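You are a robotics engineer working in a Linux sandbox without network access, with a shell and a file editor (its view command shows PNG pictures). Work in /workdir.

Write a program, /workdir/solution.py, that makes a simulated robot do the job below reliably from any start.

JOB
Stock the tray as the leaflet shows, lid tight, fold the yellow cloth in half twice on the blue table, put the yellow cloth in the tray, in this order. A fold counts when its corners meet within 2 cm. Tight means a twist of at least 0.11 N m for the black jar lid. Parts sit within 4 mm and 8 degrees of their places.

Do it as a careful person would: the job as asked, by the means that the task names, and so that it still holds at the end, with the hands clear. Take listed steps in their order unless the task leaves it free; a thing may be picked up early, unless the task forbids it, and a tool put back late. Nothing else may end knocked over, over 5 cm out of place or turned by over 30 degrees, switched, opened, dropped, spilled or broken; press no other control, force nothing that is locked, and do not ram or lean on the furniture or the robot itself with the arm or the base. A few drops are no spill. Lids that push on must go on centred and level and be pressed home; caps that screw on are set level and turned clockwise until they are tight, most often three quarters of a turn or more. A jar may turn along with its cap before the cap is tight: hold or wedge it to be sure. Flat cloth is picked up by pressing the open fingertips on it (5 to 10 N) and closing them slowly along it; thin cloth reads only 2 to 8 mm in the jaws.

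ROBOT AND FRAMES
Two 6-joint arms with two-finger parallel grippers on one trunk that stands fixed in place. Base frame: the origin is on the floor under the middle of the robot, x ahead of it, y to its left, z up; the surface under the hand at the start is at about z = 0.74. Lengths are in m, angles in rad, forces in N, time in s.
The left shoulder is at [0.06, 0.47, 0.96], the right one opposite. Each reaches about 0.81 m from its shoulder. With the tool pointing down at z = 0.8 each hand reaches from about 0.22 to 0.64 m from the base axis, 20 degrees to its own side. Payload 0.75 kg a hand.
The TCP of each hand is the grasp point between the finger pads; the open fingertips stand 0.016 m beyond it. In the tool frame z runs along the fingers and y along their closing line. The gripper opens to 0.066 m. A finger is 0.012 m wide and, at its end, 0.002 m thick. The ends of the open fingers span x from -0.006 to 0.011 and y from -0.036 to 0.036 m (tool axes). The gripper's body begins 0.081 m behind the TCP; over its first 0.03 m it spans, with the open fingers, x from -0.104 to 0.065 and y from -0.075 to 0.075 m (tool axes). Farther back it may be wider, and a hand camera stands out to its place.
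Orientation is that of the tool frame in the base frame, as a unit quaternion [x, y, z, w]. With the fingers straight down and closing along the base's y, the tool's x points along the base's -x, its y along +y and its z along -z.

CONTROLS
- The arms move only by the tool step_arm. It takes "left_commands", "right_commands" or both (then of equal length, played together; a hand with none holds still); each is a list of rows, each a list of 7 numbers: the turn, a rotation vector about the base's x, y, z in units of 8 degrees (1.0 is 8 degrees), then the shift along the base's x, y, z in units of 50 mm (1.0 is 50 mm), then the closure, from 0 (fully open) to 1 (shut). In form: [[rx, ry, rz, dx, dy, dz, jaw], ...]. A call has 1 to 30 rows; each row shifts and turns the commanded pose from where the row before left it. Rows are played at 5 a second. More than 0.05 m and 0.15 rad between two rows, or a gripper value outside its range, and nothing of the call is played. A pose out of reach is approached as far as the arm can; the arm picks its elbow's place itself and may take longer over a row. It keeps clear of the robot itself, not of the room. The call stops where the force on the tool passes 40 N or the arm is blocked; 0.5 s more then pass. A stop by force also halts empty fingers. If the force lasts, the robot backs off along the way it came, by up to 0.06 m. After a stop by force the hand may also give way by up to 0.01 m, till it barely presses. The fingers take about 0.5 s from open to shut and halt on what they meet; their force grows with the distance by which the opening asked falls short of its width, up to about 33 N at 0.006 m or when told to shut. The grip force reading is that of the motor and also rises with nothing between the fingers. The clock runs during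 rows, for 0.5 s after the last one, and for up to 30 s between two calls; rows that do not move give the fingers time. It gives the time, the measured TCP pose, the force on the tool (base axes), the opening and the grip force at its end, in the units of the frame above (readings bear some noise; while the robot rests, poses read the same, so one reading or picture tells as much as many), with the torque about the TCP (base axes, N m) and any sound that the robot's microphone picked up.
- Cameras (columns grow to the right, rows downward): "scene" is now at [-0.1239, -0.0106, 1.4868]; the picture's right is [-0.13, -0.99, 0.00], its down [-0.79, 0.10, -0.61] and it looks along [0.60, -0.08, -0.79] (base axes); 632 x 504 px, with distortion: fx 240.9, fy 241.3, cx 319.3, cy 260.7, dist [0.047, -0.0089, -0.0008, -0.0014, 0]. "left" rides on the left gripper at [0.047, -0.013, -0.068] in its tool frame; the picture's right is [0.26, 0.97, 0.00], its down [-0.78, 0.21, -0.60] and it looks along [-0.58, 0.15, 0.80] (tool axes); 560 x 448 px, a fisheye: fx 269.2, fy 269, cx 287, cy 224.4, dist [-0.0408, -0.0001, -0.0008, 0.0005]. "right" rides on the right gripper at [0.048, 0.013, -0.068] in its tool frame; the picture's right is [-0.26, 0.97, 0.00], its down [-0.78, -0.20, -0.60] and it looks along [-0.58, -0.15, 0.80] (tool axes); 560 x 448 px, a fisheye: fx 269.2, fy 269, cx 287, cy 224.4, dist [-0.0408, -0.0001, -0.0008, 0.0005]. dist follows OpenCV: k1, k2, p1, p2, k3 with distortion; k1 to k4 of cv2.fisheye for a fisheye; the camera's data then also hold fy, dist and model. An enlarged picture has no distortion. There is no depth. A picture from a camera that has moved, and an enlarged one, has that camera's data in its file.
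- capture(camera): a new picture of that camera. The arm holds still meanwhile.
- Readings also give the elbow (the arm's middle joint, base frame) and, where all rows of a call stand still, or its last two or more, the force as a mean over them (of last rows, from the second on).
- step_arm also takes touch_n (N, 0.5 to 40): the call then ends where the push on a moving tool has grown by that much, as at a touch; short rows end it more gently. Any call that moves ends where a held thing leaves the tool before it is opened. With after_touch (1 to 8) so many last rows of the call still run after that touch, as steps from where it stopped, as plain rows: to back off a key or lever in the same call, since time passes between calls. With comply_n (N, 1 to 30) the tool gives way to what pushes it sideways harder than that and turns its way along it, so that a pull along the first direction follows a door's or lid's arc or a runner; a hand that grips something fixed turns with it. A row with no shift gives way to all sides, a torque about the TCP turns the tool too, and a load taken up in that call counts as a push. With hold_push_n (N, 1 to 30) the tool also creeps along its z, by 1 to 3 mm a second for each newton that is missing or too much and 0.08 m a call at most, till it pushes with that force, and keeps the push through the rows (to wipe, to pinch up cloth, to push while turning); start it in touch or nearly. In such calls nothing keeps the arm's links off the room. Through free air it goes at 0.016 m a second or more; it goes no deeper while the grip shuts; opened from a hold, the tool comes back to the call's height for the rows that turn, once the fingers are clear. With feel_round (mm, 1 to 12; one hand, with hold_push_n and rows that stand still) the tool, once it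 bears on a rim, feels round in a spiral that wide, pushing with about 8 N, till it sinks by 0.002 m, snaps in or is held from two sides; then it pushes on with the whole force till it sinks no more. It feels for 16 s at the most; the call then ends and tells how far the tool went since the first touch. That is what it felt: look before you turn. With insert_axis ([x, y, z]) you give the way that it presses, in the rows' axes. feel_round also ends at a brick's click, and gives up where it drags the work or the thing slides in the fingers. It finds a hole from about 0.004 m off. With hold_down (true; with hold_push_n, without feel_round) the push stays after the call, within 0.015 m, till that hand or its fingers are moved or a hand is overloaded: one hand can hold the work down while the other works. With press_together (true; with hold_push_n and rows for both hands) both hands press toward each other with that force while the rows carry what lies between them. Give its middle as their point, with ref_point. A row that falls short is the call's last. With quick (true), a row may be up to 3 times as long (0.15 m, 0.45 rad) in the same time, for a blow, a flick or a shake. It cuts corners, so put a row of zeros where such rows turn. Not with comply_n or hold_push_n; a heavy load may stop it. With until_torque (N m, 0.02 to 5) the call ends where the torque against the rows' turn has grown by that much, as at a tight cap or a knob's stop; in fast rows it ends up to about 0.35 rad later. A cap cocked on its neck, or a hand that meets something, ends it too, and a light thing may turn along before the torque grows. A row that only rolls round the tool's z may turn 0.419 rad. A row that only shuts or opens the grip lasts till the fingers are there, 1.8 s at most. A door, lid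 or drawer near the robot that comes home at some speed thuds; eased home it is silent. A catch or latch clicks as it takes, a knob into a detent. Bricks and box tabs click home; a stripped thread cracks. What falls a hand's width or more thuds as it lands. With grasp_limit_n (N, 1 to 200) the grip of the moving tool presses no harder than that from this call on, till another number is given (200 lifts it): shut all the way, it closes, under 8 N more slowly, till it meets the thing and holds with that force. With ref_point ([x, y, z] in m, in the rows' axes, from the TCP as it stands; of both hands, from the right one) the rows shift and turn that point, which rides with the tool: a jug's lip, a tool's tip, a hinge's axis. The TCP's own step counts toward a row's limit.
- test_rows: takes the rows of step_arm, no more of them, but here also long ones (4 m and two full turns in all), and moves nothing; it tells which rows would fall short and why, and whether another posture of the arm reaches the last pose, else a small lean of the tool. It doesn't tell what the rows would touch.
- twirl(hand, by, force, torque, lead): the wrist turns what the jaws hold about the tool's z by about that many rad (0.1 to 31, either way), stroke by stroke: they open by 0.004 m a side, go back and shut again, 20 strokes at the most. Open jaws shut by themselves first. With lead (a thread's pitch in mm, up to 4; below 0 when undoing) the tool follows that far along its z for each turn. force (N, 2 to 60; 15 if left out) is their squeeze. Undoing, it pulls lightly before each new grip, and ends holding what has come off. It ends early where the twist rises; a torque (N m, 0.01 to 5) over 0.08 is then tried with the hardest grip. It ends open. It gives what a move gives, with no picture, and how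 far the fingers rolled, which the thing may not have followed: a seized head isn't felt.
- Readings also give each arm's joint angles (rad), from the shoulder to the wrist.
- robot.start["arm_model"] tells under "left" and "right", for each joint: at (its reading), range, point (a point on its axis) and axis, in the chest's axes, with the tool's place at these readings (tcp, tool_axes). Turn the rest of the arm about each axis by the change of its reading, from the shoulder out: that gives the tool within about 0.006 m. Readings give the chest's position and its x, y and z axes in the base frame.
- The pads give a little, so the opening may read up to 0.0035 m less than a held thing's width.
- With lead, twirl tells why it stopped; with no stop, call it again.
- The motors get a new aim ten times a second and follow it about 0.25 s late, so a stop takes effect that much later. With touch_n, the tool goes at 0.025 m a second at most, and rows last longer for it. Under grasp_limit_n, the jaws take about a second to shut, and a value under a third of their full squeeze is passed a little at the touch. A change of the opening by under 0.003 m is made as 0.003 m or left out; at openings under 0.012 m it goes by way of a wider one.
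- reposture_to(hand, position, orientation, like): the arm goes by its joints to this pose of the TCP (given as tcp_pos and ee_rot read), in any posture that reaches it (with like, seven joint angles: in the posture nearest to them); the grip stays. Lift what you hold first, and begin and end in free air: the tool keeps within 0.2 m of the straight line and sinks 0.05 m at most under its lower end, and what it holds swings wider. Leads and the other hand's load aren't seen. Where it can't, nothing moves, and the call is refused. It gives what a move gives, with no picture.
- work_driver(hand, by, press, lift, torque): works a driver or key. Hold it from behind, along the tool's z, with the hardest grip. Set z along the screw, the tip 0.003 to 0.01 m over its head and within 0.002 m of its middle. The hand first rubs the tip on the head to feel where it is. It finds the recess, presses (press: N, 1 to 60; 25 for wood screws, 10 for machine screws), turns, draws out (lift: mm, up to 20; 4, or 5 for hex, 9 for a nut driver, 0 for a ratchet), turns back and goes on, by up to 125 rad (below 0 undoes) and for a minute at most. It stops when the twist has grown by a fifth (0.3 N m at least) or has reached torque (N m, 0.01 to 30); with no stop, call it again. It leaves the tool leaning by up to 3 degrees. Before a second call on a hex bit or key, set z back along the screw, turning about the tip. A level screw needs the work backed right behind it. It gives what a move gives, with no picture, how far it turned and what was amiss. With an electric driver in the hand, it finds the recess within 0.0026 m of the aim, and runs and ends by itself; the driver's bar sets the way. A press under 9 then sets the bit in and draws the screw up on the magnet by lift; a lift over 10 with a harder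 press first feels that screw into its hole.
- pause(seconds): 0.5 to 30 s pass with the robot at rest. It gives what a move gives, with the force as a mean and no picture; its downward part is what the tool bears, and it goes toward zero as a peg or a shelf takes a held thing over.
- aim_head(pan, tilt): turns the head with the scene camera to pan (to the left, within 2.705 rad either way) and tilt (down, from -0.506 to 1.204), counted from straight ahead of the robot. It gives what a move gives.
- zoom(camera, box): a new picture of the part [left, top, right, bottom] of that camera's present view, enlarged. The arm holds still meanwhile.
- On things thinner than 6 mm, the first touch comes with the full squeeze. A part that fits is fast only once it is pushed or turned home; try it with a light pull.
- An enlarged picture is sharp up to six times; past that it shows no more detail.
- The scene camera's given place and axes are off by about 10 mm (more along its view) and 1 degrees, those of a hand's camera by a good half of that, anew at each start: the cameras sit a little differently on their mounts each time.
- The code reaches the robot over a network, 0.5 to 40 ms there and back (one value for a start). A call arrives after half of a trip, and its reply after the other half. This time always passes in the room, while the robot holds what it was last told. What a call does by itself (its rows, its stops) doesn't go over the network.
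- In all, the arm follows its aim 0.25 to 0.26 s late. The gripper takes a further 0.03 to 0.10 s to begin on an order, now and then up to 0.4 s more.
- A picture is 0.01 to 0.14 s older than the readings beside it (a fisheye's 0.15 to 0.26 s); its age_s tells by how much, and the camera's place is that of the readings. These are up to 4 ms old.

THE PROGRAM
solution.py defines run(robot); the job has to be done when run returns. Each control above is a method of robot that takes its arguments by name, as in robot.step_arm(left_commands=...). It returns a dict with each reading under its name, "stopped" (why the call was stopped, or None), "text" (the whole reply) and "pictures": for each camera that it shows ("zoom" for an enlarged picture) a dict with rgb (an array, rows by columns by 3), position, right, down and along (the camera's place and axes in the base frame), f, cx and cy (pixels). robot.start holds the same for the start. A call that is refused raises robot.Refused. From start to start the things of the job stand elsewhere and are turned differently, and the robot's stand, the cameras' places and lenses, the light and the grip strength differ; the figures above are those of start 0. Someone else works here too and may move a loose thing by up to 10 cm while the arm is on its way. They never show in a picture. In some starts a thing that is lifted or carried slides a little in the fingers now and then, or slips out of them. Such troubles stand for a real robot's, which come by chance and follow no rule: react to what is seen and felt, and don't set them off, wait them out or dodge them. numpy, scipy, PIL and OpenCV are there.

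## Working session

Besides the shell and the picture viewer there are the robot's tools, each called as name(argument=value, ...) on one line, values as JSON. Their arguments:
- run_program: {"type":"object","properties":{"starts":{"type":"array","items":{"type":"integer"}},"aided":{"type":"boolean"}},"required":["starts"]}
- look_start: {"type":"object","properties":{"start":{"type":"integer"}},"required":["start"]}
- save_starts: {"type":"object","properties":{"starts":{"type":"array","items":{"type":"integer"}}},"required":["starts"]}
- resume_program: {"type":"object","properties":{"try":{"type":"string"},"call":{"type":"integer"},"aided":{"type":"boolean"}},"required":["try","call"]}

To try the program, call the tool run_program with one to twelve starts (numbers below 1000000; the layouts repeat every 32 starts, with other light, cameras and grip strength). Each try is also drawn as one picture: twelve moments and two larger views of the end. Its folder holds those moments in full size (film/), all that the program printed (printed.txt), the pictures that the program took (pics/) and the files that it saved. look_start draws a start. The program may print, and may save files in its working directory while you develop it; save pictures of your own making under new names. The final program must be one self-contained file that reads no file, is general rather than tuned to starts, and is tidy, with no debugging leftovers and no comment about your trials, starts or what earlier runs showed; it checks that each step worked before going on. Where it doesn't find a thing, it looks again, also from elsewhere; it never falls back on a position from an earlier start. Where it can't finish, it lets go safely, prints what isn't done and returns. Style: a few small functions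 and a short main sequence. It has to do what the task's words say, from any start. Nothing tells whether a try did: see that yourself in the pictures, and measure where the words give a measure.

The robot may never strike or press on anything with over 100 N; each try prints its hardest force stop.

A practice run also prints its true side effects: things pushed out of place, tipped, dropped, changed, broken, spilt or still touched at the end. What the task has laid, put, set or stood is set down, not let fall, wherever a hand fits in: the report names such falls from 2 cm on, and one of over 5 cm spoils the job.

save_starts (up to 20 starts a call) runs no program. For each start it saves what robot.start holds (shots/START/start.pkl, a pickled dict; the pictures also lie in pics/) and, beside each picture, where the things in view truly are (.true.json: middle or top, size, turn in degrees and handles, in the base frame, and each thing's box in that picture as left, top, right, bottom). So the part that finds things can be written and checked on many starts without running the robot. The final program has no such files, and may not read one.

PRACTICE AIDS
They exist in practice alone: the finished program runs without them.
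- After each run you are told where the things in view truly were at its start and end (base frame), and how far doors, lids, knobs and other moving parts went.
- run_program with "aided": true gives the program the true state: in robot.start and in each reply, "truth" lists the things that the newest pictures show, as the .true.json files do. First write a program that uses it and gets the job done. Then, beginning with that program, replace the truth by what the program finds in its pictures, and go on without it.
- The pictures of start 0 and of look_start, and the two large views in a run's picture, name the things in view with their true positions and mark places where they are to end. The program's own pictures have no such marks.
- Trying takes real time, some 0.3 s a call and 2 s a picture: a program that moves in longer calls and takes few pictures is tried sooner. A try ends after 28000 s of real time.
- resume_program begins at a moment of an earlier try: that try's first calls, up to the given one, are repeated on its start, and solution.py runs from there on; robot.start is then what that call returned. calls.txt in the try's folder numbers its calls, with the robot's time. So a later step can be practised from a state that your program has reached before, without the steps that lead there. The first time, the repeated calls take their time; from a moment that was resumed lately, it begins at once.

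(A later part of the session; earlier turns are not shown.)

```bash
cd /workdir && cat exp/cloth3.py dev/harness.py && for s in 0 1 2 4 5 8; do echo "=== $s"; grep -E "variant|trailing|strip|trouble|snap (rubbed|lay|held|fold1|gathered|fold2|end)|step" runs/031_start$s/log.txt | cut -c1-260; done
```

```text
VARIANT={'limit':640,'rub':0,'middle':0}
def run(robot):
    robot=Rec(robot); b=Bench(robot); seed=int(robot.start['left_tcp_pos'][0]*1e4)+int(robot.start['right_tcp_pos'][1]*1e4)
    b.park(); b.find_tray(); b.calibrate(); b.map_table(); clear_table(b); b.park()
    checkpoint(b,'clear'); done=0
    for attempt in range(8):
        VARIANT['middle']=(seed+done)%2; VARIANT['rub']=(seed//2+attempt)%2; trace('variant',VARIANT)
        try:
            o=first_fold(b); checkpoint(b,'fold1'); done+=1; o=second_fold(b,o); checkpoint(b,'fold2')
            if robot.last['time']>VARIANT['limit']-110: stow(b,o); b.park(); snap(b,'end'); return
        except Trouble as e:
            print(e); trace('trouble',e); snap(b,'trouble')
            if robot.last['time']>VARIANT['limit']: return
            try: put_down(b)
            except Trouble: pass
import pickle, time, os, sys, traceback
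np.set_printoptions(precision=4, suppress=True, linewidth=200)
REC = None
def trace(*a):
    if REC: REC.log(*a)
    elif os.environ.get('TRACE'): print(*a)
def keep(name, thing):
    if REC: pickle.dump(thing, open(f'{REC.n:04d}_{name}.pkl', 'wb'))
def draw(name, image):
    if REC: cv2.imwrite(f'{REC.n:04d}_{name}.png', np.uint8(np.clip(image, 0, 255))[..., ::-1])
def truth(name):
    return REC.truth.get(name)
class Rec:
    def __init__(s, robot):
        global REC
        REC = s; s.truth = {}
        s._r = robot; s.Refused = robot.Refused; s.start = robot.start; s.n = 0; s.t0 = time.time()
        s.f = open('log.pkl', 'wb'); s.txt = open('log.txt', 'w'); s._dump('start', {}, robot.start); s.last = robot.start
    def _dump(s, name, kw, r):
        q = {k: v for k, v in r.items() if k != 'pictures'}
        q['pictures'] = {k: {a: b for a, b in v.items() if a != 'rgb'} for k, v in r.get('pictures', {}).items()}
        for k, v in r.get('pictures', {}).items(): cv2.imwrite(f'p{s.n:04d}_{k}.png', np.asarray(v['rgb'])[..., ::-1], [cv2.IMWRITE_PNG_COMPRESSION, 1])
        for t in r.get('truth', None) or []: s.truth[t['name']] = t
        pickle.dump((s.n, name, kw, q), s.f); s.f.flush()
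    def log(s, *a):
        print(f'[{s.n} t={s.last.get("time", 0):.0f}]', *a, file=s.txt, flush=True)
    def __getattr__(s, name):
        fn = getattr(s._r, name)
        def call(**kw):
            r = fn(**kw); s.n += 1; s._dump(name, kw, r)
            if 'time' in r: s.last = r
            return r
        return call

def checkpoint(b, name):
    import copy
    robot = b.robot; b.robot = None
    for a in b.arms: a.robot = None; a.reply = {k: v for k, v in a.reply.items() if k != 'pictures'}
    head = b.head; b.head = dict(head, rgb=np.zeros(np.shape(head['rgb']), np.uint8))
    import zlib
    plain = lambda o: dict(o.__dict__)
    state = dict(plain(b), arms=None, left=plain(b.left), right=plain(b.right), tray=b.tray.pose, parts=[p.pose for p in b.parts], loose=[p.name for p in b.loose], truth=REC.truth)
    open(f'{REC.n:04d}_{name}.state', 'wb').write(zlib.compress(pickle.dumps(state)))
    b.robot = robot; b.head = head
    for a in b.arms: a.robot = robot
def restore(robot, blob):
    import zlib, base64
    state = pickle.loads(zlib.decompress(base64.b64decode(blob) if isinstance(blob, str) else blob))
    b = Bench.__new__(Bench); b.__dict__.update(state); b.robot = robot
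    if REC: REC.truth = {**state['truth'], **REC.truth}
    for side in ('left', 'right'):
        a = Arm.__new__(Arm); a.__dict__.update(state[side]); a.robot = robot; setattr(b, side, a)
    b.arms = (b.left, b.right); b.tray = Tray(state['tray']); b.parts = make_parts()
    for p, pose in zip(b.parts, state['parts']): p.pose = pose
    b.loose = [p for p in b.parts if p.name in state['loose']]
    return b
def report(*names):
    for n in names or ('white tester jar','black jar lid','tester spray','orange roll-on','massage stick','wooden tray'):
        t=truth(n)
        if t: trace('truth',{k:v for k,v in t.items() if k not in('box','size','foot_top_z')})
def cloth_truth(arm=None):
    t=truth('yellow cloth')
    if not t: return None
    return np.array(t['own_corners']).round(3).tolist(), t['lies_open']
def gaps():
    c=np.array(truth('yellow cloth')['own_corners']); return [round(1000*length(c[i]-c[j])) for i,j in ((0,1),(1,2),(2,3),(3,0),(0,2),(1,3))]
def snap(b,name,outline=None):
    if not REC: return
    if outline and name=='spread': v=outline.view
    elif name=='end': v=b.look(apply(b.tray.pose,(-0.03,0,0)),0.13)
    elif name in('fold1','fold2'): v=b.look(outline.centre,0.16 if name=='fold1' else 0.11)
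    else: v=b.look(b.spot(0.18,0.1 if name!='hang' else -0.1,0.08 if name in('hang','lay') else 0),0.3 if name=='lay' else 0.22)
    t=truth('yellow cloth')
    if name=='spread' and b.robot.last['time']>VARIANT.get('limit',380): raise Trouble('practice time is up')
    trace('snap',name,cloth_truth(),gaps(),[(a.side,fingertips(a).round(3),a.width) for a in b.arms if holding(a)])
    img=np.uint8(v.rgb).copy(); px=lambda p:tuple(int(round(u)) for u in v.project(p))
    if outline and name=='spread':
        for p in outline.points[::4]: cv2.circle(img,px(p),0,(255,0,255),-1)
        for tip in outline.tips():
            cv2.circle(img,px(tip.at),4,(255,0,0) if tip.doubt<1.5 else (0,0,0),1); cv2.putText(img,f'{tip.doubt:.1f}',px(tip.at-unit(tip.sides.sum(0))*0.015),0,0.5,(255,255,255),1,cv2.LINE_AA)
    for k,c in enumerate(t['own_corners'] if t else []):
        cv2.circle(img,px(c),2,(0,255,0),-1); cv2.putText(img,f'{k}',px(np.add(c,(-0.015,0.0,0))),0,0.55,(0,255,0),1,cv2.LINE_AA)
    cv2.putText(img,f'{REC.n} {name} {t["lies_open"]} {[g for g in gaps() if g<100] if name not in ("spread","lay") else ""}',(3,20),0,0.7,(255,255,255),2,cv2.LINE_AA)
    draw('snap',img)
def clear_table(b):
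    b.survey(b.parts[0]); b.heap=b.heap
    for part in sorted([p for p in b.parts if p.pose is not None],key=lambda p:-p.height*(p.pose[2,2]>0.5)):
        things=b.obstacles(part)
        c,arm,hand=min(((effort(a,h,opening(part),things)+abs(l)/15,a,h) for a in b.arms for l,h in holds(part,part.pose)[::2]),key=lambda c:c[0])
        if c==np.inf: continue
        other=b.left if arm is b.right else b.right; b.park(other)
        arm.closure=1-opening(part,0.025)/OPEN
        b.travel(arm,arm.within_reach(raised(hand,0.07))); arm.move(raised(hand,0.02),hand); arm.grip(0,3)
        arm.move(arm.within_reach(raised(hand,0.12)),tool((b.desk[0,3]-0.045,0.15*arm.sign,0.87),bearing(-hand[:3,0])),speed=0.24); arm.grip(OPEN,2)
        part.pose=None
    b.loose=[]; b.heap=np.zeros((0,3))
def resumed(robot):
    t,call,closure,blob=min(STATES,key=lambda s:abs(s[0]-robot.start['time']))
    robot=Rec(robot); robot.n=call; b=restore(robot,blob)
    for a in b.arms: a.reply=robot.start; a.closure=closure.get(a.side,a.closure)
    return b
=== 0
[75 t=120] variant {'limit': 640, 'rub': 0, 'middle': 1}
[76 t=120] step 0.3 end 0.159 0.009 -158
[93 t=146] step 0.35 end 0.125 0.032 -140
[112 t=176] step 0.95 end 0.316 0.008 -179
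[131 t=206] step 0.96 end 0.31 0.004 -176
[158 t=241] snap rubbed ([[0.519, 0.212, 0.854], [0.516, -0.095, 0.865], [0.276, -0.096, 0.742], [0.27, 0.214, 0.741]], 0.78) [307, 270, 310, 273, 408, 414] [('left', array([0.519, 0.206, 0.85 ]), 0.0017), ('right', array([ 0.516, -0.086,  0.853]), 0.0016)]
[162 t=249] snap lay ([[0.576, -0.031, 0.902], [0.277, -0.037, 0.914], [0.269, 0.168, 0.744], [0.581, 0.174, 0.741]], 0.66) [299, 266, 312, 261, 399, 408] [('left', array([ 0.576, -0.038,  0.899]), 0.0016), ('right', array([ 0.284, -0.034,  0.9  ]), 0.0016)]
[162 t=249] trailing 1 0.318 0.005 90 [-0.207 -0.005  0.158] [0.4247 0.1713 0.742 ]
[164 t=253] snap held ([[0.574, 0.166, 0.756], [0.272, 0.156, 0.767], [0.268, 0.176, 0.743], [0.581, 0.18, 0.741]], 0.48) [302, 31, 313, 22, 306, 311] [('left', array([0.574, 0.162, 0.753]), 0.0016), ('right', array([0.28 , 0.161, 0.755]), 0.0016)]
[169 t=262] snap fold1 ([[0.577, 0.186, 0.749], [0.271, 0.186, 0.753], [0.267, 0.175, 0.741], [0.581, 0.18, 0.741]], 0.5) [306, 17, 314, 11, 310, 310] []
[169 t=262] strip 0.495 0.157 0.009 180 [0.2623 0.1053 0.744 ]
[192 t=295] snap gathered ([[0.559, 0.175, 0.749], [0.299, 0.185, 0.751], [0.297, 0.177, 0.741], [0.562, 0.17, 0.741]], 0.42) [260, 13, 265, 10, 262, 264] [('left', array([0.417, 0.152, 0.749]), 0.0036), ('right', array([0.416, 0.039, 0.744]), 0.0031)]
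[195 t=301] snap held ([[0.298, 0.056, 0.741], [0.309, 0.068, 0.755], [0.311, 0.062, 0.745], [0.291, 0.047, 0.75]], 0.23) [21, 12, 25, 15, 15, 28] [('left', array([0.429, 0.046, 0.756]), 0.0036), ('right', array([ 0.429, -0.067,  0.756]), 0.003)]
[200 t=312] snap fold2 ([[0.297, 0.056, 0.741], [0.309, 0.068, 0.755], [0.31, 0.062, 0.745], [0.29, 0.047, 0.75]], 0.27) [22, 12, 25, 15, 15, 29] []
[200 t=312] variant {'limit': 640, 'rub': 1, 'middle': 0}
[201 t=312] step 0.27 end 0.166 0.011 -170
[219 t=340] step 0.21 end 0.177 0.031 -178
[239 t=371] step 0.24 end 0.212 0.031 144
[258 t=402] step 0.37 end 0.19 0.036 -173
[282 t=440] step 0.39 end 0.053 0.013 -153
[300 t=470] step 0.54 end 0.308 0.019 140
[318 t=498] step 0.41 end 0.304 0.008 144
[337 t=528] step 0.43 end 0.307 0.015 142
[355 t=557] step 0.42 end 0.306 0.016 142
[375 t=588] step 0.26 end 0.067 0.027 -152
[394 t=618] step 0.29 end 0.324 0.034 150
[413 t=649] trouble practice time is up
[414 t=649] snap trouble ([[0.58, -0.137, 0.741], [0.366, 0.052, 0.749], [0.562, 0.27, 0.774], [0.397, 0.061, 0.75]], 0.49) [286, 294, 267, 270, 409, 32] [('left', array([0.548, 0.266, 0.763]), 0.002)]
=== 1
[75 t=112] variant {'limit': 640, 'rub': 0, 'middle': 0}
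[76 t=112] step 0.28 end 0.16 0.016 -174
[94 t=138] step 0.38 end 0.167 0.019 -140
[113 t=168] step 0.49 end 0.18 0.033 -140
[131 t=199] step 1.0 end 0.315 0.004 -174
[159 t=235] snap rubbed ([[0.288, -0.107, 0.741], [0.526, -0.086, 0.851], [0.518, 0.22, 0.86], [0.268, 0.205, 0.741]], 0.79) [263, 306, 277, 313, 417, 404] [('left', array([0.518, 0.202, 0.851]), 0.0017), ('right', array([ 0.522, -0.086,  0.852]), 0.0023)]
[163 t=242] snap lay ([[0.274, 0.172, 0.741], [0.286, -0.033, 0.899], [0.581, -0.026, 0.915], [0.588, 0.176, 0.741]], 0.68) [259, 296, 267, 314, 405, 400] [('left', array([ 0.572, -0.038,  0.902]), 0.0017), ('right', array([ 0.285, -0.037,  0.899]), 0.0023)]
[163 t=242] trailing 1 0.32 0.004 90 [-0.209 -0.     0.159] [0.4278 0.1714 0.742 ]
[165 t=246] snap held ([[0.274, 0.177, 0.741], [0.285, 0.167, 0.752], [0.588, 0.17, 0.761], [0.589, 0.175, 0.741]], 0.49) [18, 303, 21, 315, 315, 304] [('left', array([0.575, 0.163, 0.751]), 0.0017), ('right', array([0.285, 0.163, 0.751]), 0.0026)]
[170 t=255] snap fold1 ([[0.275, 0.177, 0.741], [0.284, 0.177, 0.742], [0.59, 0.18, 0.745], [0.589, 0.175, 0.741]], 0.5) [9, 306, 6, 314, 315, 305] []
[170 t=255] strip 0.5 0.158 0.011 179 [0.266  0.1057 0.744 ]
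[198 t=290] snap gathered ([[0.293, 0.169, 0.741], [0.309, 0.174, 0.758], [0.577, 0.185, 0.745], [0.578, 0.18, 0.741]], 0.44) [24, 269, 6, 285, 284, 270] [('left', array([0.31 , 0.153, 0.749]), 0.0017), ('right', array([0.316, 0.043, 0.743]), 0.0084)]
[202 t=298] snap lay ([[0.409, -0.053, 0.743], [0.503, 0.069, 0.857], [0.255, 0.09, 0.741], [0.346, -0.125, 0.741]], 0.5) [192, 275, 233, 96, 210, 275] [('left', array([0.503, 0.048, 0.85 ]), 0.0017), ('right', array([ 0.508, -0.067,  0.85 ]), 0.0081)]
[202 t=298] trailing 2 0.203 0.057 173 [-0.263 -0.038  0.106] [ 0.2398 -0.0138  0.744 ]
[202 t=298] trouble the cloth did not lie flat
[203 t=298] snap trouble ([[0.409, -0.053, 0.743], [0.504, 0.069, 0.857], [0.255, 0.09, 0.741], [0.346, -0.125, 0.741]], 0.5) [192, 275, 233, 96, 210, 276] [('left', array([0.503, 0.048, 0.85 ]), 0.0017), ('right', array([ 0.508, -0.067,  0.85 ]), 0.0081)]
[208 t=317] variant {'limit': 640, 'rub': 1, 'middle': 1}
[209 t=317] step 0.34 end 0.127 0.031 -154
[227 t=342] step 0.4 end 0.122 0.03 -169
[246 t=372] step 0.71 end 0.303 0.04 -144
[266 t=406] step 0.98 end 0.316 0.006 -180
[293 t=440] snap rubbed ([[0.518, 0.223, 0.857], [0.291, 0.205, 0.751], [0.298, -0.099, 0.741], [0.522, -0.085, 0.864]], 0.74) [251, 304, 256, 308, 407, 388] [('left', array([0.518, 0.206, 0.849]), 0.002), ('right', array([ 0.52 , -0.086,  0.849]), 0.0017)]
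[297 t=448] snap lay ([[0.584, -0.027, 0.911], [0.579, 0.155, 0.751], [0.275, 0.159, 0.741], [0.288, -0.037, 0.916]], 0.64) [242, 304, 263, 296, 399, 386] [('left', array([ 0.576, -0.039,  0.901]), 0.002), ('right', array([ 0.286, -0.035,  0.901]), 0.0017)]
[297 t=448] trailing 1 0.319 0.006 89 [-0.196 -0.003  0.159] [0.4302 0.1589 0.742 ]
[299 t=452] snap held ([[0.589, 0.157, 0.76], [0.582, 0.159, 0.749], [0.277, 0.169, 0.741], [0.284, 0.148, 0.766]], 0.47) [13, 305, 33, 305, 313, 299] [('left', array([0.578, 0.15 , 0.752]), 0.002), ('right', array([0.283, 0.152, 0.752]), 0.0017)]
[304 t=460] snap fold1 ([[0.59, 0.168, 0.755], [0.581, 0.16, 0.751], [0.277, 0.168, 0.741], [0.286, 0.172, 0.763]], 0.48) [13, 304, 24, 304, 313, 295] []
[304 t=460] strip 0.482 0.155 0.007 178 [0.2702 0.095  0.744 ]
[328 t=494] snap gathered ([[0.562, 0.171, 0.752], [0.56, 0.157, 0.75], [0.306, 0.17, 0.741], [0.315, 0.175, 0.763]], 0.41) [14, 254, 24, 247, 256, 246] [('left', array([0.429, 0.134, 0.746]), 0.0035), ('right', array([0.423, 0.031, 0.744]), 0.0032)]
[331 t=501] snap held ([[0.31, 0.072, 0.741], [0.302, 0.046, 0.744], [0.312, 0.071, 0.747], [0.323, 0.073, 0.773]], 0.22) [27, 27, 28, 35, 6, 45] [('left', array([0.429, 0.043, 0.758]), 0.0035), ('right', array([ 0.427, -0.063,  0.754]), 0.0032)]
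[336 t=512] snap fold2 ([[0.31, 0.072, 0.741], [0.302, 0.046, 0.744], [0.313, 0.071, 0.747], [0.323, 0.073, 0.773]], 0.26) [27, 27, 28, 35, 7, 45] []
[336 t=512] variant {'limit': 640, 'rub': 0, 'middle': 0}
[337 t=512] step 0.27 end 0.165 0.021 -170
[354 t=538] step 0.45 end 0.222 0.029 -178
[373 t=567] step 0.32 end 0.146 0.012 -140
[393 t=598] step 0.62 end 0.309 0.015 -162
[420 t=635] snap rubbed ([[0.279, -0.106, 0.741], [0.274, 0.203, 0.746], [0.52, 0.218, 0.851], [0.528, -0.074, 0.843]], 0.83) [309, 268, 292, 271, 419, 388] [('left', array([0.52 , 0.199, 0.85 ]), 0.0017), ('right', array([ 0.523, -0.082,  0.851]), 0.0014)]
[424 t=643] snap lay ([[0.267, 0.141, 0.741], [0.574, 0.128, 0.747], [0.581, -0.028, 0.907], [0.297, -0.029, 0.892]], 0.65) [307, 224, 284, 229, 393, 350] [('left', array([ 0.568, -0.036,  0.899]), 0.0017), ('right', array([ 0.29 , -0.036,  0.901]), 0.0012)]
[424 t=643] trailing 1 0.321 0.004 90 [-0.189 -0.002  0.158] [0.4277 0.1527 0.742 ]
[426 t=647] snap held ([[0.268, 0.141, 0.741], [0.575, 0.132, 0.741], [0.586, 0.149, 0.754], [0.295, 0.144, 0.744]], 0.45) [307, 24, 291, 27, 318, 280] [('left', array([0.572, 0.143, 0.751]), 0.0017), ('right', array([0.284, 0.147, 0.751]), 0.0012)]
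[431 t=655] snap fold1 ([[0.268, 0.139, 0.741], [0.575, 0.131, 0.742], [0.585, 0.157, 0.753], [0.297, 0.136, 0.75]], 0.45) [307, 30, 289, 31, 318, 278] []
[431 t=655] strip 0.446 0.143 0.009 -178 [0.2641 0.0841 0.744 ]
[455 t=684] snap gathered ([[0.281, 0.136, 0.747], [0.571, 0.133, 0.742], [0.582, 0.159, 0.752], [0.309, 0.136, 0.748]], 0.41) [290, 30, 274, 28, 302, 262] [('left', array([0.308, 0.123, 0.748]), 0.0032), ('right', array([0.308, 0.035, 0.743]), 0.0029)]
[459 t=692] snap lay ([[0.49, 0.035, 0.856], [0.282, 0.012, 0.746], [0.276, 0.061, 0.744], [0.508, 0.049, 0.85]], 0.35) [236, 49, 255, 24, 243, 252] [('left', array([0.506, 0.037, 0.851]), 0.0032), ('right', array([ 0.505, -0.058,  0.85 ]), 0.0029)]
[459 t=692] trailing 2 0.146 0.004 -179 [-0.236 -0.001  0.107] [ 0.2694 -0.0158  0.744 ]
[461 t=695] snap held ([[0.273, 0.046, 0.757], [0.278, 0.012, 0.746], [0.274, 0.06, 0.742], [0.296, 0.05, 0.756]], 0.24) [36, 48, 28, 23, 21, 43] [('left', array([0.294, 0.038, 0.755]), 0.0032), ('right', array([ 0.294, -0.052,  0.756]), 0.0029)]
[466 t=708] snap fold2 ([[0.274, 0.051, 0.744], [0.279, 0.012, 0.745], [0.274, 0.06, 0.741], [0.295, 0.05, 0.756]], 0.24) [39, 48, 28, 24, 9, 43] []
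[484 t=740] snap end ([[0.465, -0.196, 0.749], [0.422, -0.193, 0.753], [0.468, -0.184, 0.754], [0.463, -0.22, 0.761]], 0.25) [43, 47, 37, 27, 13, 50] []
=== 2
[75 t=118] variant {'limit': 640, 'rub': 1, 'middle': 1}
[76 t=118] step 0.29 end 0.149 0.008 -174
[93 t=143] step 0.32 end 0.321 0.046 152
[112 t=172] step 0.56 end 0.311 0.006 -142
[143 t=215] step 0.88 end 0.319 0.007 -177
[171 t=253] snap rubbed ([[0.522, -0.098, 0.856], [0.523, 0.212, 0.848], [0.279, 0.222, 0.745], [0.273, -0.091, 0.743]], 0.79) [310, 265, 313, 274, 417, 407] [('left', array([0.524, 0.207, 0.848]), 0.0023), ('right', array([ 0.522, -0.09 ,  0.851]), 0.0016)]
[175 t=261] snap lay ([[0.278, -0.036, 0.905], [0.586, -0.037, 0.902], [0.607, 0.115, 0.741], [0.291, 0.129, 0.741]], 0.6) [308, 222, 316, 233, 397, 375] [('left', array([ 0.582, -0.04 ,  0.9  ]), 0.0023), ('right', array([ 0.283, -0.033,  0.898]), 0.0016)]
[175 t=261] trailing 1 0.329 0.004 88 [-0.182  0.016  0.157] [0.4559 0.1446 0.742 ]
[177 t=265] snap held ([[0.298, 0.142, 0.757], [0.608, 0.135, 0.754], [0.609, 0.127, 0.741], [0.293, 0.123, 0.741]], 0.43) [310, 15, 316, 25, 312, 315] [('left', array([0.605, 0.132, 0.753]), 0.0023), ('right', array([0.305, 0.145, 0.751]), 0.0016)]
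[182 t=274] snap fold1 ([[0.302, 0.152, 0.743], [0.604, 0.14, 0.75], [0.609, 0.128, 0.741], [0.292, 0.121, 0.741]], 0.44) [302, 16, 317, 33, 308, 313] []
[182 t=274] strip 0.445 0.14 0.006 180 [0.2931 0.0805 0.744 ]
[206 t=314] snap gathered ([[0.331, 0.153, 0.742], [0.579, 0.139, 0.75], [0.588, 0.129, 0.741], [0.32, 0.12, 0.741]], 0.37) [249, 16, 268, 35, 258, 260] [('left', array([0.453, 0.117, 0.745]), 0.0039), ('right', array([0.452, 0.027, 0.743]), 0.0031)]
[209 t=321] snap held ([[0.311, 0.056, 0.757], [0.324, 0.059, 0.742], [0.309, 0.05, 0.753], [0.304, 0.023, 0.741]], 0.2) [20, 21, 30, 37, 7, 41] [('left', array([0.43 , 0.033, 0.758]), 0.0039), ('right', array([ 0.437, -0.059,  0.757]), 0.0031)]
[214 t=331] snap fold2 ([[0.311, 0.056, 0.756], [0.324, 0.059, 0.743], [0.31, 0.049, 0.753], [0.304, 0.023, 0.741]], 0.24) [19, 20, 29, 37, 8, 41] []
[214 t=331] variant {'limit': 640, 'rub': 0, 'middle': 0}
[215 t=331] step 0.25 end 0.155 0.011 -174
[233 t=360] step 0.26 end 0.087 0.015 173
[252 t=390] step 0.33 end 0.126 0.019 -156
[273 t=423] step 0.36 end 0.112 0.009 -176
[291 t=453] step 0.47 end 0.231 0.04 146
[309 t=484] step 0.69 end 0.313 0.022 156
[340 t=527] step 0.69 end 0.311 0.029 148
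[371 t=567] step 0.72 end 0.313 0.021 159
[391 t=598] step 0.42 end 0.121 0.021 -158
[411 t=633] step 0.62 end 0.318 0.006 -145
[441 t=677] trouble practice time is up
[442 t=677] snap trouble ([[0.292, 0.196, 0.741], [0.301, -0.104, 0.749], [0.604, -0.117, 0.744], [0.581, 0.183, 0.766]], 0.94) [300, 303, 302, 290, 442, 401] [('left', array([0.583, 0.177, 0.762]), 0.002)]
=== 4
[76 t=118] variant {'limit': 640, 'rub': 1, 'middle': 0}
[77 t=118] step 0.31 end 0.202 0.034 174
[95 t=144] step 0.35 end 0.136 0.006 -150
[114 t=179] step 0.67 end 0.316 0.007 -148
[143 t=222] step 0.98 end 0.315 0.008 179
[169 t=259] snap rubbed ([[0.521, -0.095, 0.86], [0.517, 0.218, 0.864], [0.268, 0.216, 0.744], [0.272, -0.093, 0.746]], 0.8) [313, 276, 309, 274, 417, 413] [('left', array([0.513, 0.205, 0.85 ]), 0.0016), ('right', array([ 0.517, -0.087,  0.853]), 0.0019)]
[173 t=267] snap lay ([[0.272, -0.04, 0.907], [0.58, -0.033, 0.914], [0.593, 0.17, 0.744], [0.284, 0.176, 0.746]], 0.68) [308, 265, 309, 270, 417, 399] [('left', array([ 0.567, -0.041,  0.9  ]), 0.0016), ('right', array([ 0.278, -0.038,  0.898]), 0.0019)]
[173 t=267] trailing 1 0.318 0.005 88 [-0.212  0.004  0.157] [0.4323 0.1717 0.742 ]
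[175 t=272] snap held ([[0.283, 0.163, 0.761], [0.598, 0.163, 0.761], [0.595, 0.177, 0.744], [0.284, 0.176, 0.746]], 0.51) [315, 22, 311, 20, 313, 315] [('left', array([0.582, 0.159, 0.75 ]), 0.0016), ('right', array([0.29 , 0.164, 0.753]), 0.0019)]
[180 t=280] snap fold1 ([[0.283, 0.178, 0.751], [0.596, 0.175, 0.747], [0.595, 0.178, 0.743], [0.284, 0.176, 0.746]], 0.51) [313, 5, 311, 5, 312, 312] []
[180 t=280] strip 0.501 0.159 0.007 179 [0.271  0.0996 0.744 ]
[204 t=310] snap gathered ([[0.317, 0.174, 0.758], [0.589, 0.173, 0.747], [0.588, 0.176, 0.743], [0.315, 0.17, 0.757]], 0.45) [272, 5, 273, 5, 271, 274] [('left', array([0.313, 0.148, 0.751]), 0.0024), ('right', array([0.309, 0.034, 0.742]), 0.0037)]
[208 t=317] snap lay ([[0.506, 0.075, 0.858], [0.268, 0.059, 0.749], [0.262, 0.055, 0.751], [0.502, 0.071, 0.854]], 0.39) [262, 7, 262, 7, 267, 257] [('left', array([0.498, 0.048, 0.851]), 0.0024), ('right', array([ 0.499, -0.069,  0.853]), 0.0037)]
[208 t=317] trailing 2 0.159 0.006 -178 [-0.241 -0.004  0.108] [ 0.2574 -0.0215  0.744 ]
[210 t=321] snap held ([[0.284, 0.066, 0.764], [0.267, 0.059, 0.748], [0.262, 0.055, 0.752], [0.283, 0.062, 0.762]], 0.26) [24, 8, 24, 5, 27, 21] [('left', array([0.28 , 0.04 , 0.758]), 0.0024), ('right', array([ 0.284, -0.075,  0.755]), 0.0037)]
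[215 t=333] snap fold2 ([[0.275, 0.064, 0.759], [0.267, 0.059, 0.747], [0.262, 0.055, 0.75], [0.277, 0.062, 0.756]], 0.26) [15, 7, 18, 4, 18, 14] []
[215 t=333] variant {'limit': 640, 'rub': 0, 'middle': 1}
[216 t=333] step 0.26 end 0.165 0.009 -178
[234 t=360] step 0.19 end 0.103 0.034 -155
[254 t=391] step 0.26 end 0.108 0.027 -140
[273 t=422] step 0.31 end 0.108 0.02 -150
[293 t=456] step 0.61 end 0.276 0.031 151
[313 t=489] step 0.35 end 0.151 0.011 -158
[333 t=525] step 0.52 end 0.309 0.044 -140
[352 t=555] step 0.54 end 0.315 0.021 -140
[371 t=585] step 0.38 end 0.297 0.021 144
[384 t=601] trouble the cloth could not be carried
[385 t=601] snap trouble ([[0.554, 0.257, 0.789], [0.448, -0.002, 0.75], [0.542, -0.132, 0.741], [0.384, 0.033, 0.748]], 0.36) [283, 161, 229, 284, 392, 73] [('left', array([0.547, 0.253, 0.781]), 0.0018), ('right', array([ 0.519, -0.073,  0.768]), 0.0025)]
[390 t=619] variant {'limit': 640, 'rub': 1, 'middle': 1}
[391 t=619] step 0.26 end 0.204 0.031 176
[409 t=645] trouble practice time is up
[410 t=645] snap trouble ([[0.565, 0.233, 0.776], [0.427, 0.123, 0.741], [0.387, -0.061, 0.742], [0.445, 0.04, 0.741]], 0.34) [180, 188, 116, 230, 345, 85] [('left', array([0.55 , 0.239, 0.764]), 0.0019)]
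=== 5
[76 t=124] variant {'limit': 640, 'rub': 0, 'middle': 0}
[77 t=124] step 0.26 end 0.149 0.037 -160
[95 t=150] step 0.29 end 0.1 0.026 -146
[114 t=183] step 0.45 end 0.237 0.043 147
[133 t=216] step 0.97 end 0.313 0.009 -180
[161 t=251] snap rubbed ([[0.277, -0.031, 0.743], [0.526, -0.013, 0.847], [0.523, 0.291, 0.854], [0.278, 0.279, 0.755]], 0.81) [270, 304, 265, 310, 420, 394] [('left', array([0.525, 0.283, 0.846]), 0.002), ('right', array([ 0.525, -0.003,  0.851]), 0.002)]
[165 t=259] snap lay ([[0.27, 0.166, 0.743], [0.284, -0.037, 0.9], [0.584, -0.032, 0.913], [0.579, 0.16, 0.755]], 0.68) [257, 300, 249, 309, 408, 383] [('left', array([ 0.58 , -0.036,  0.901]), 0.0016), ('right', array([ 0.294, -0.036,  0.901]), 0.0016)]
[165 t=259] trailing 1 0.317 0.009 91 [-0.209 -0.005  0.159] [0.4268 0.1732 0.742 ]
[167 t=263] snap held ([[0.269, 0.181, 0.744], [0.275, 0.166, 0.753], [0.582, 0.167, 0.76], [0.582, 0.166, 0.747]], 0.48) [18, 307, 13, 313, 314, 307] [('left', array([0.572, 0.168, 0.75 ]), 0.0016), ('right', array([0.283, 0.167, 0.754]), 0.0016)]
[172 t=272] snap fold1 ([[0.269, 0.182, 0.743], [0.275, 0.179, 0.748], [0.58, 0.172, 0.76], [0.581, 0.164, 0.749]], 0.5) [8, 305, 14, 313, 312, 306] []
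[172 t=272] strip 0.485 0.154 0.006 178 [0.2638 0.1093 0.744 ]
[200 t=308] snap gathered ([[0.29, 0.178, 0.741], [0.304, 0.179, 0.749], [0.572, 0.172, 0.759], [0.575, 0.164, 0.749]], 0.45) [16, 268, 13, 285, 283, 271] [('left', array([0.308, 0.156, 0.75 ]), 0.0023), ('right', array([0.309, 0.054, 0.743]), 0.0043)]
[204 t=316] snap lay ([[0.453, 0.034, 0.766], [0.509, 0.128, 0.848], [0.279, 0.135, 0.741], [0.247, 0.047, 0.741]], 0.44) [137, 254, 94, 208, 203, 294] [('left', array([0.512, 0.107, 0.85 ]), 0.0023), ('right', array([0.51 , 0.002, 0.852]), 0.0043)]
[204 t=316] trailing 2 0.183 0.04 -170 [-0.26   0.023  0.107] [0.2505 0.0319 0.744 ]
[204 t=316] trouble the cloth did not lie flat
[205 t=316] snap trouble ([[0.453, 0.034, 0.766], [0.509, 0.128, 0.848], [0.278, 0.135, 0.741], [0.247, 0.047, 0.741]], 0.44) [137, 255, 93, 208, 204, 294] [('left', array([0.512, 0.107, 0.85 ]), 0.0023), ('right', array([0.51 , 0.002, 0.852]), 0.0043)]
[210 t=335] variant {'limit': 640, 'rub': 1, 'middle': 1}
[211 t=335] step 0.32 end 0.071 0.008 -140
[228 t=358] step 0.33 end 0.147 0.019 -140
[247 t=389] step 0.18 end 0.101 0.027 172
[267 t=419] step 0.26 end 0.287 0.04 140
[286 t=449] step 0.34 end 0.204 0.011 -159
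[305 t=479] step 0.41 end 0.289 0.031 140
[325 t=509] step 0.25 end 0.101 0.026 -140
[345 t=539] step 0.37 end 0.079 0.017 -152
[364 t=571] step 0.59 end 0.312 0.039 -140
[386 t=609] step 0.29 end 0.122 0.023 -156
[404 t=640] step 0.6 end 0.286 0.031 -144
[424 t=669] trouble practice time is up
[425 t=669] snap trouble ([[0.351, 0.18, 0.741], [0.427, 0.005, 0.751], [0.427, 0.148, 0.743], [0.556, 0.334, 0.763]], 0.42) [191, 143, 227, 257, 82, 354] [('left', array([0.56 , 0.335, 0.764]), 0.002)]
=== 8
[75 t=104] variant {'limit': 640, 'rub': 0, 'middle': 0}
[76 t=104] step 0.3 end 0.148 0.02 -169
[94 t=130] step 0.52 end 0.122 0.021 -154
[114 t=163] step 0.59 end 0.312 0.013 -140
[134 t=192] step 0.29 end 0.127 0.015 -146
[153 t=223] step 0.95 end 0.31 0.01 179
[179 t=258] snap rubbed ([[0.571, -0.062, 0.854], [0.57, 0.247, 0.86], [0.32, 0.232, 0.744], [0.346, -0.08, 0.751]], 0.77) [309, 276, 313, 248, 402, 411] [('left', array([0.568, 0.231, 0.85 ]), 0.0016), ('right', array([ 0.569, -0.052,  0.85 ]), 0.0023)]
[183 t=266] snap lay ([[0.337, -0.018, 0.903], [0.635, -0.012, 0.911], [0.652, 0.173, 0.745], [0.34, 0.171, 0.753]], 0.66) [298, 249, 312, 241, 401, 381] [('left', array([ 0.621, -0.022,  0.899]), 0.0016), ('right', array([ 0.337, -0.016,  0.896]), 0.0025)]
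[183 t=266] trailing 1 0.317 0.009 89 [-0.199  0.007  0.155] [0.4895 0.1799 0.742 ]
[185 t=270] snap held ([[0.348, 0.169, 0.761], [0.654, 0.175, 0.762], [0.653, 0.173, 0.744], [0.339, 0.181, 0.744]], 0.48) [306, 18, 314, 23, 305, 316] [('left', array([0.635, 0.173, 0.751]), 0.0016), ('right', array([0.35 , 0.173, 0.755]), 0.0025)]
[190 t=279] snap fold1 ([[0.34, 0.193, 0.75], [0.649, 0.182, 0.743], [0.651, 0.174, 0.741], [0.336, 0.18, 0.746]], 0.5) [309, 8, 315, 14, 312, 313] []
[190 t=279] strip 0.487 0.156 0.013 179 [0.3259 0.1127 0.744 ]
[214 t=305] snap gathered ([[0.343, 0.179, 0.767], [0.629, 0.194, 0.743], [0.633, 0.185, 0.741], [0.351, 0.176, 0.758]], 0.46) [287, 10, 283, 12, 291, 279] [('left', array([0.345, 0.161, 0.752]), 0.0031), ('right', array([0.339, 0.052, 0.754]), 0.0025)]
[218 t=313] snap lay ([[0.552, 0.079, 0.86], [0.333, 0.101, 0.747], [0.322, 0.083, 0.749], [0.562, 0.074, 0.853]], 0.39) [247, 21, 262, 13, 255, 254] [('left', array([0.555, 0.06 , 0.85 ]), 0.0031), ('right', array([ 0.557, -0.052,  0.85 ]), 0.0025)]
[218 t=313] trailing 2 0.16 0.012 -179 [-0.241  0.02   0.106] [0.3149 0.0184 0.744 ]
[220 t=317] snap held ([[0.333, 0.102, 0.772], [0.318, 0.098, 0.748], [0.308, 0.078, 0.75], [0.342, 0.096, 0.763]], 0.25) [29, 22, 41, 14, 41, 28] [('left', array([0.337, 0.081, 0.757]), 0.0031), ('right', array([ 0.34 , -0.032,  0.757]), 0.0025)]
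[225 t=329] snap fold2 ([[0.319, 0.102, 0.767], [0.318, 0.098, 0.747], [0.307, 0.078, 0.746], [0.318, 0.094, 0.755]], 0.26) [20, 23, 21, 14, 34, 9] []
[225 t=329] variant {'limit': 640, 'rub': 1, 'middle': 1}
[226 t=329] step 0.26 end 0.168 0.018 -170
[244 t=355] step 0.19 end 0.091 0.018 -164
[265 t=386] step 0.37 end 0.225 0.03 162
[284 t=415] step 0.32 end 0.203 0.033 174
[303 t=447] step 0.33 end 0.128 0.032 -143
[323 t=477] step 0.33 end 0.109 0.027 -140
[342 t=506] step 0.29 end 0.084 0.013 -140
[361 t=538] step 0.68 end 0.302 0.038 -144
[381 t=567] step 0.28 end 0.075 0.029 -140
[400 t=598] step 0.6 end 0.266 0.027 -141
[420 t=627] step 0.37 end 0.192 0.028 -172
[440 t=658] trouble practice time is up
[441 t=658] snap trouble ([[0.511, 0.156, 0.77], [0.387, 0.083, 0.751], [0.47, 0.074, 0.741], [0.601, 0.276, 0.765]], 0.34) [145, 84, 242, 150, 96, 289] [('left', array([0.605, 0.286, 0.763]), 0.0036)]
```

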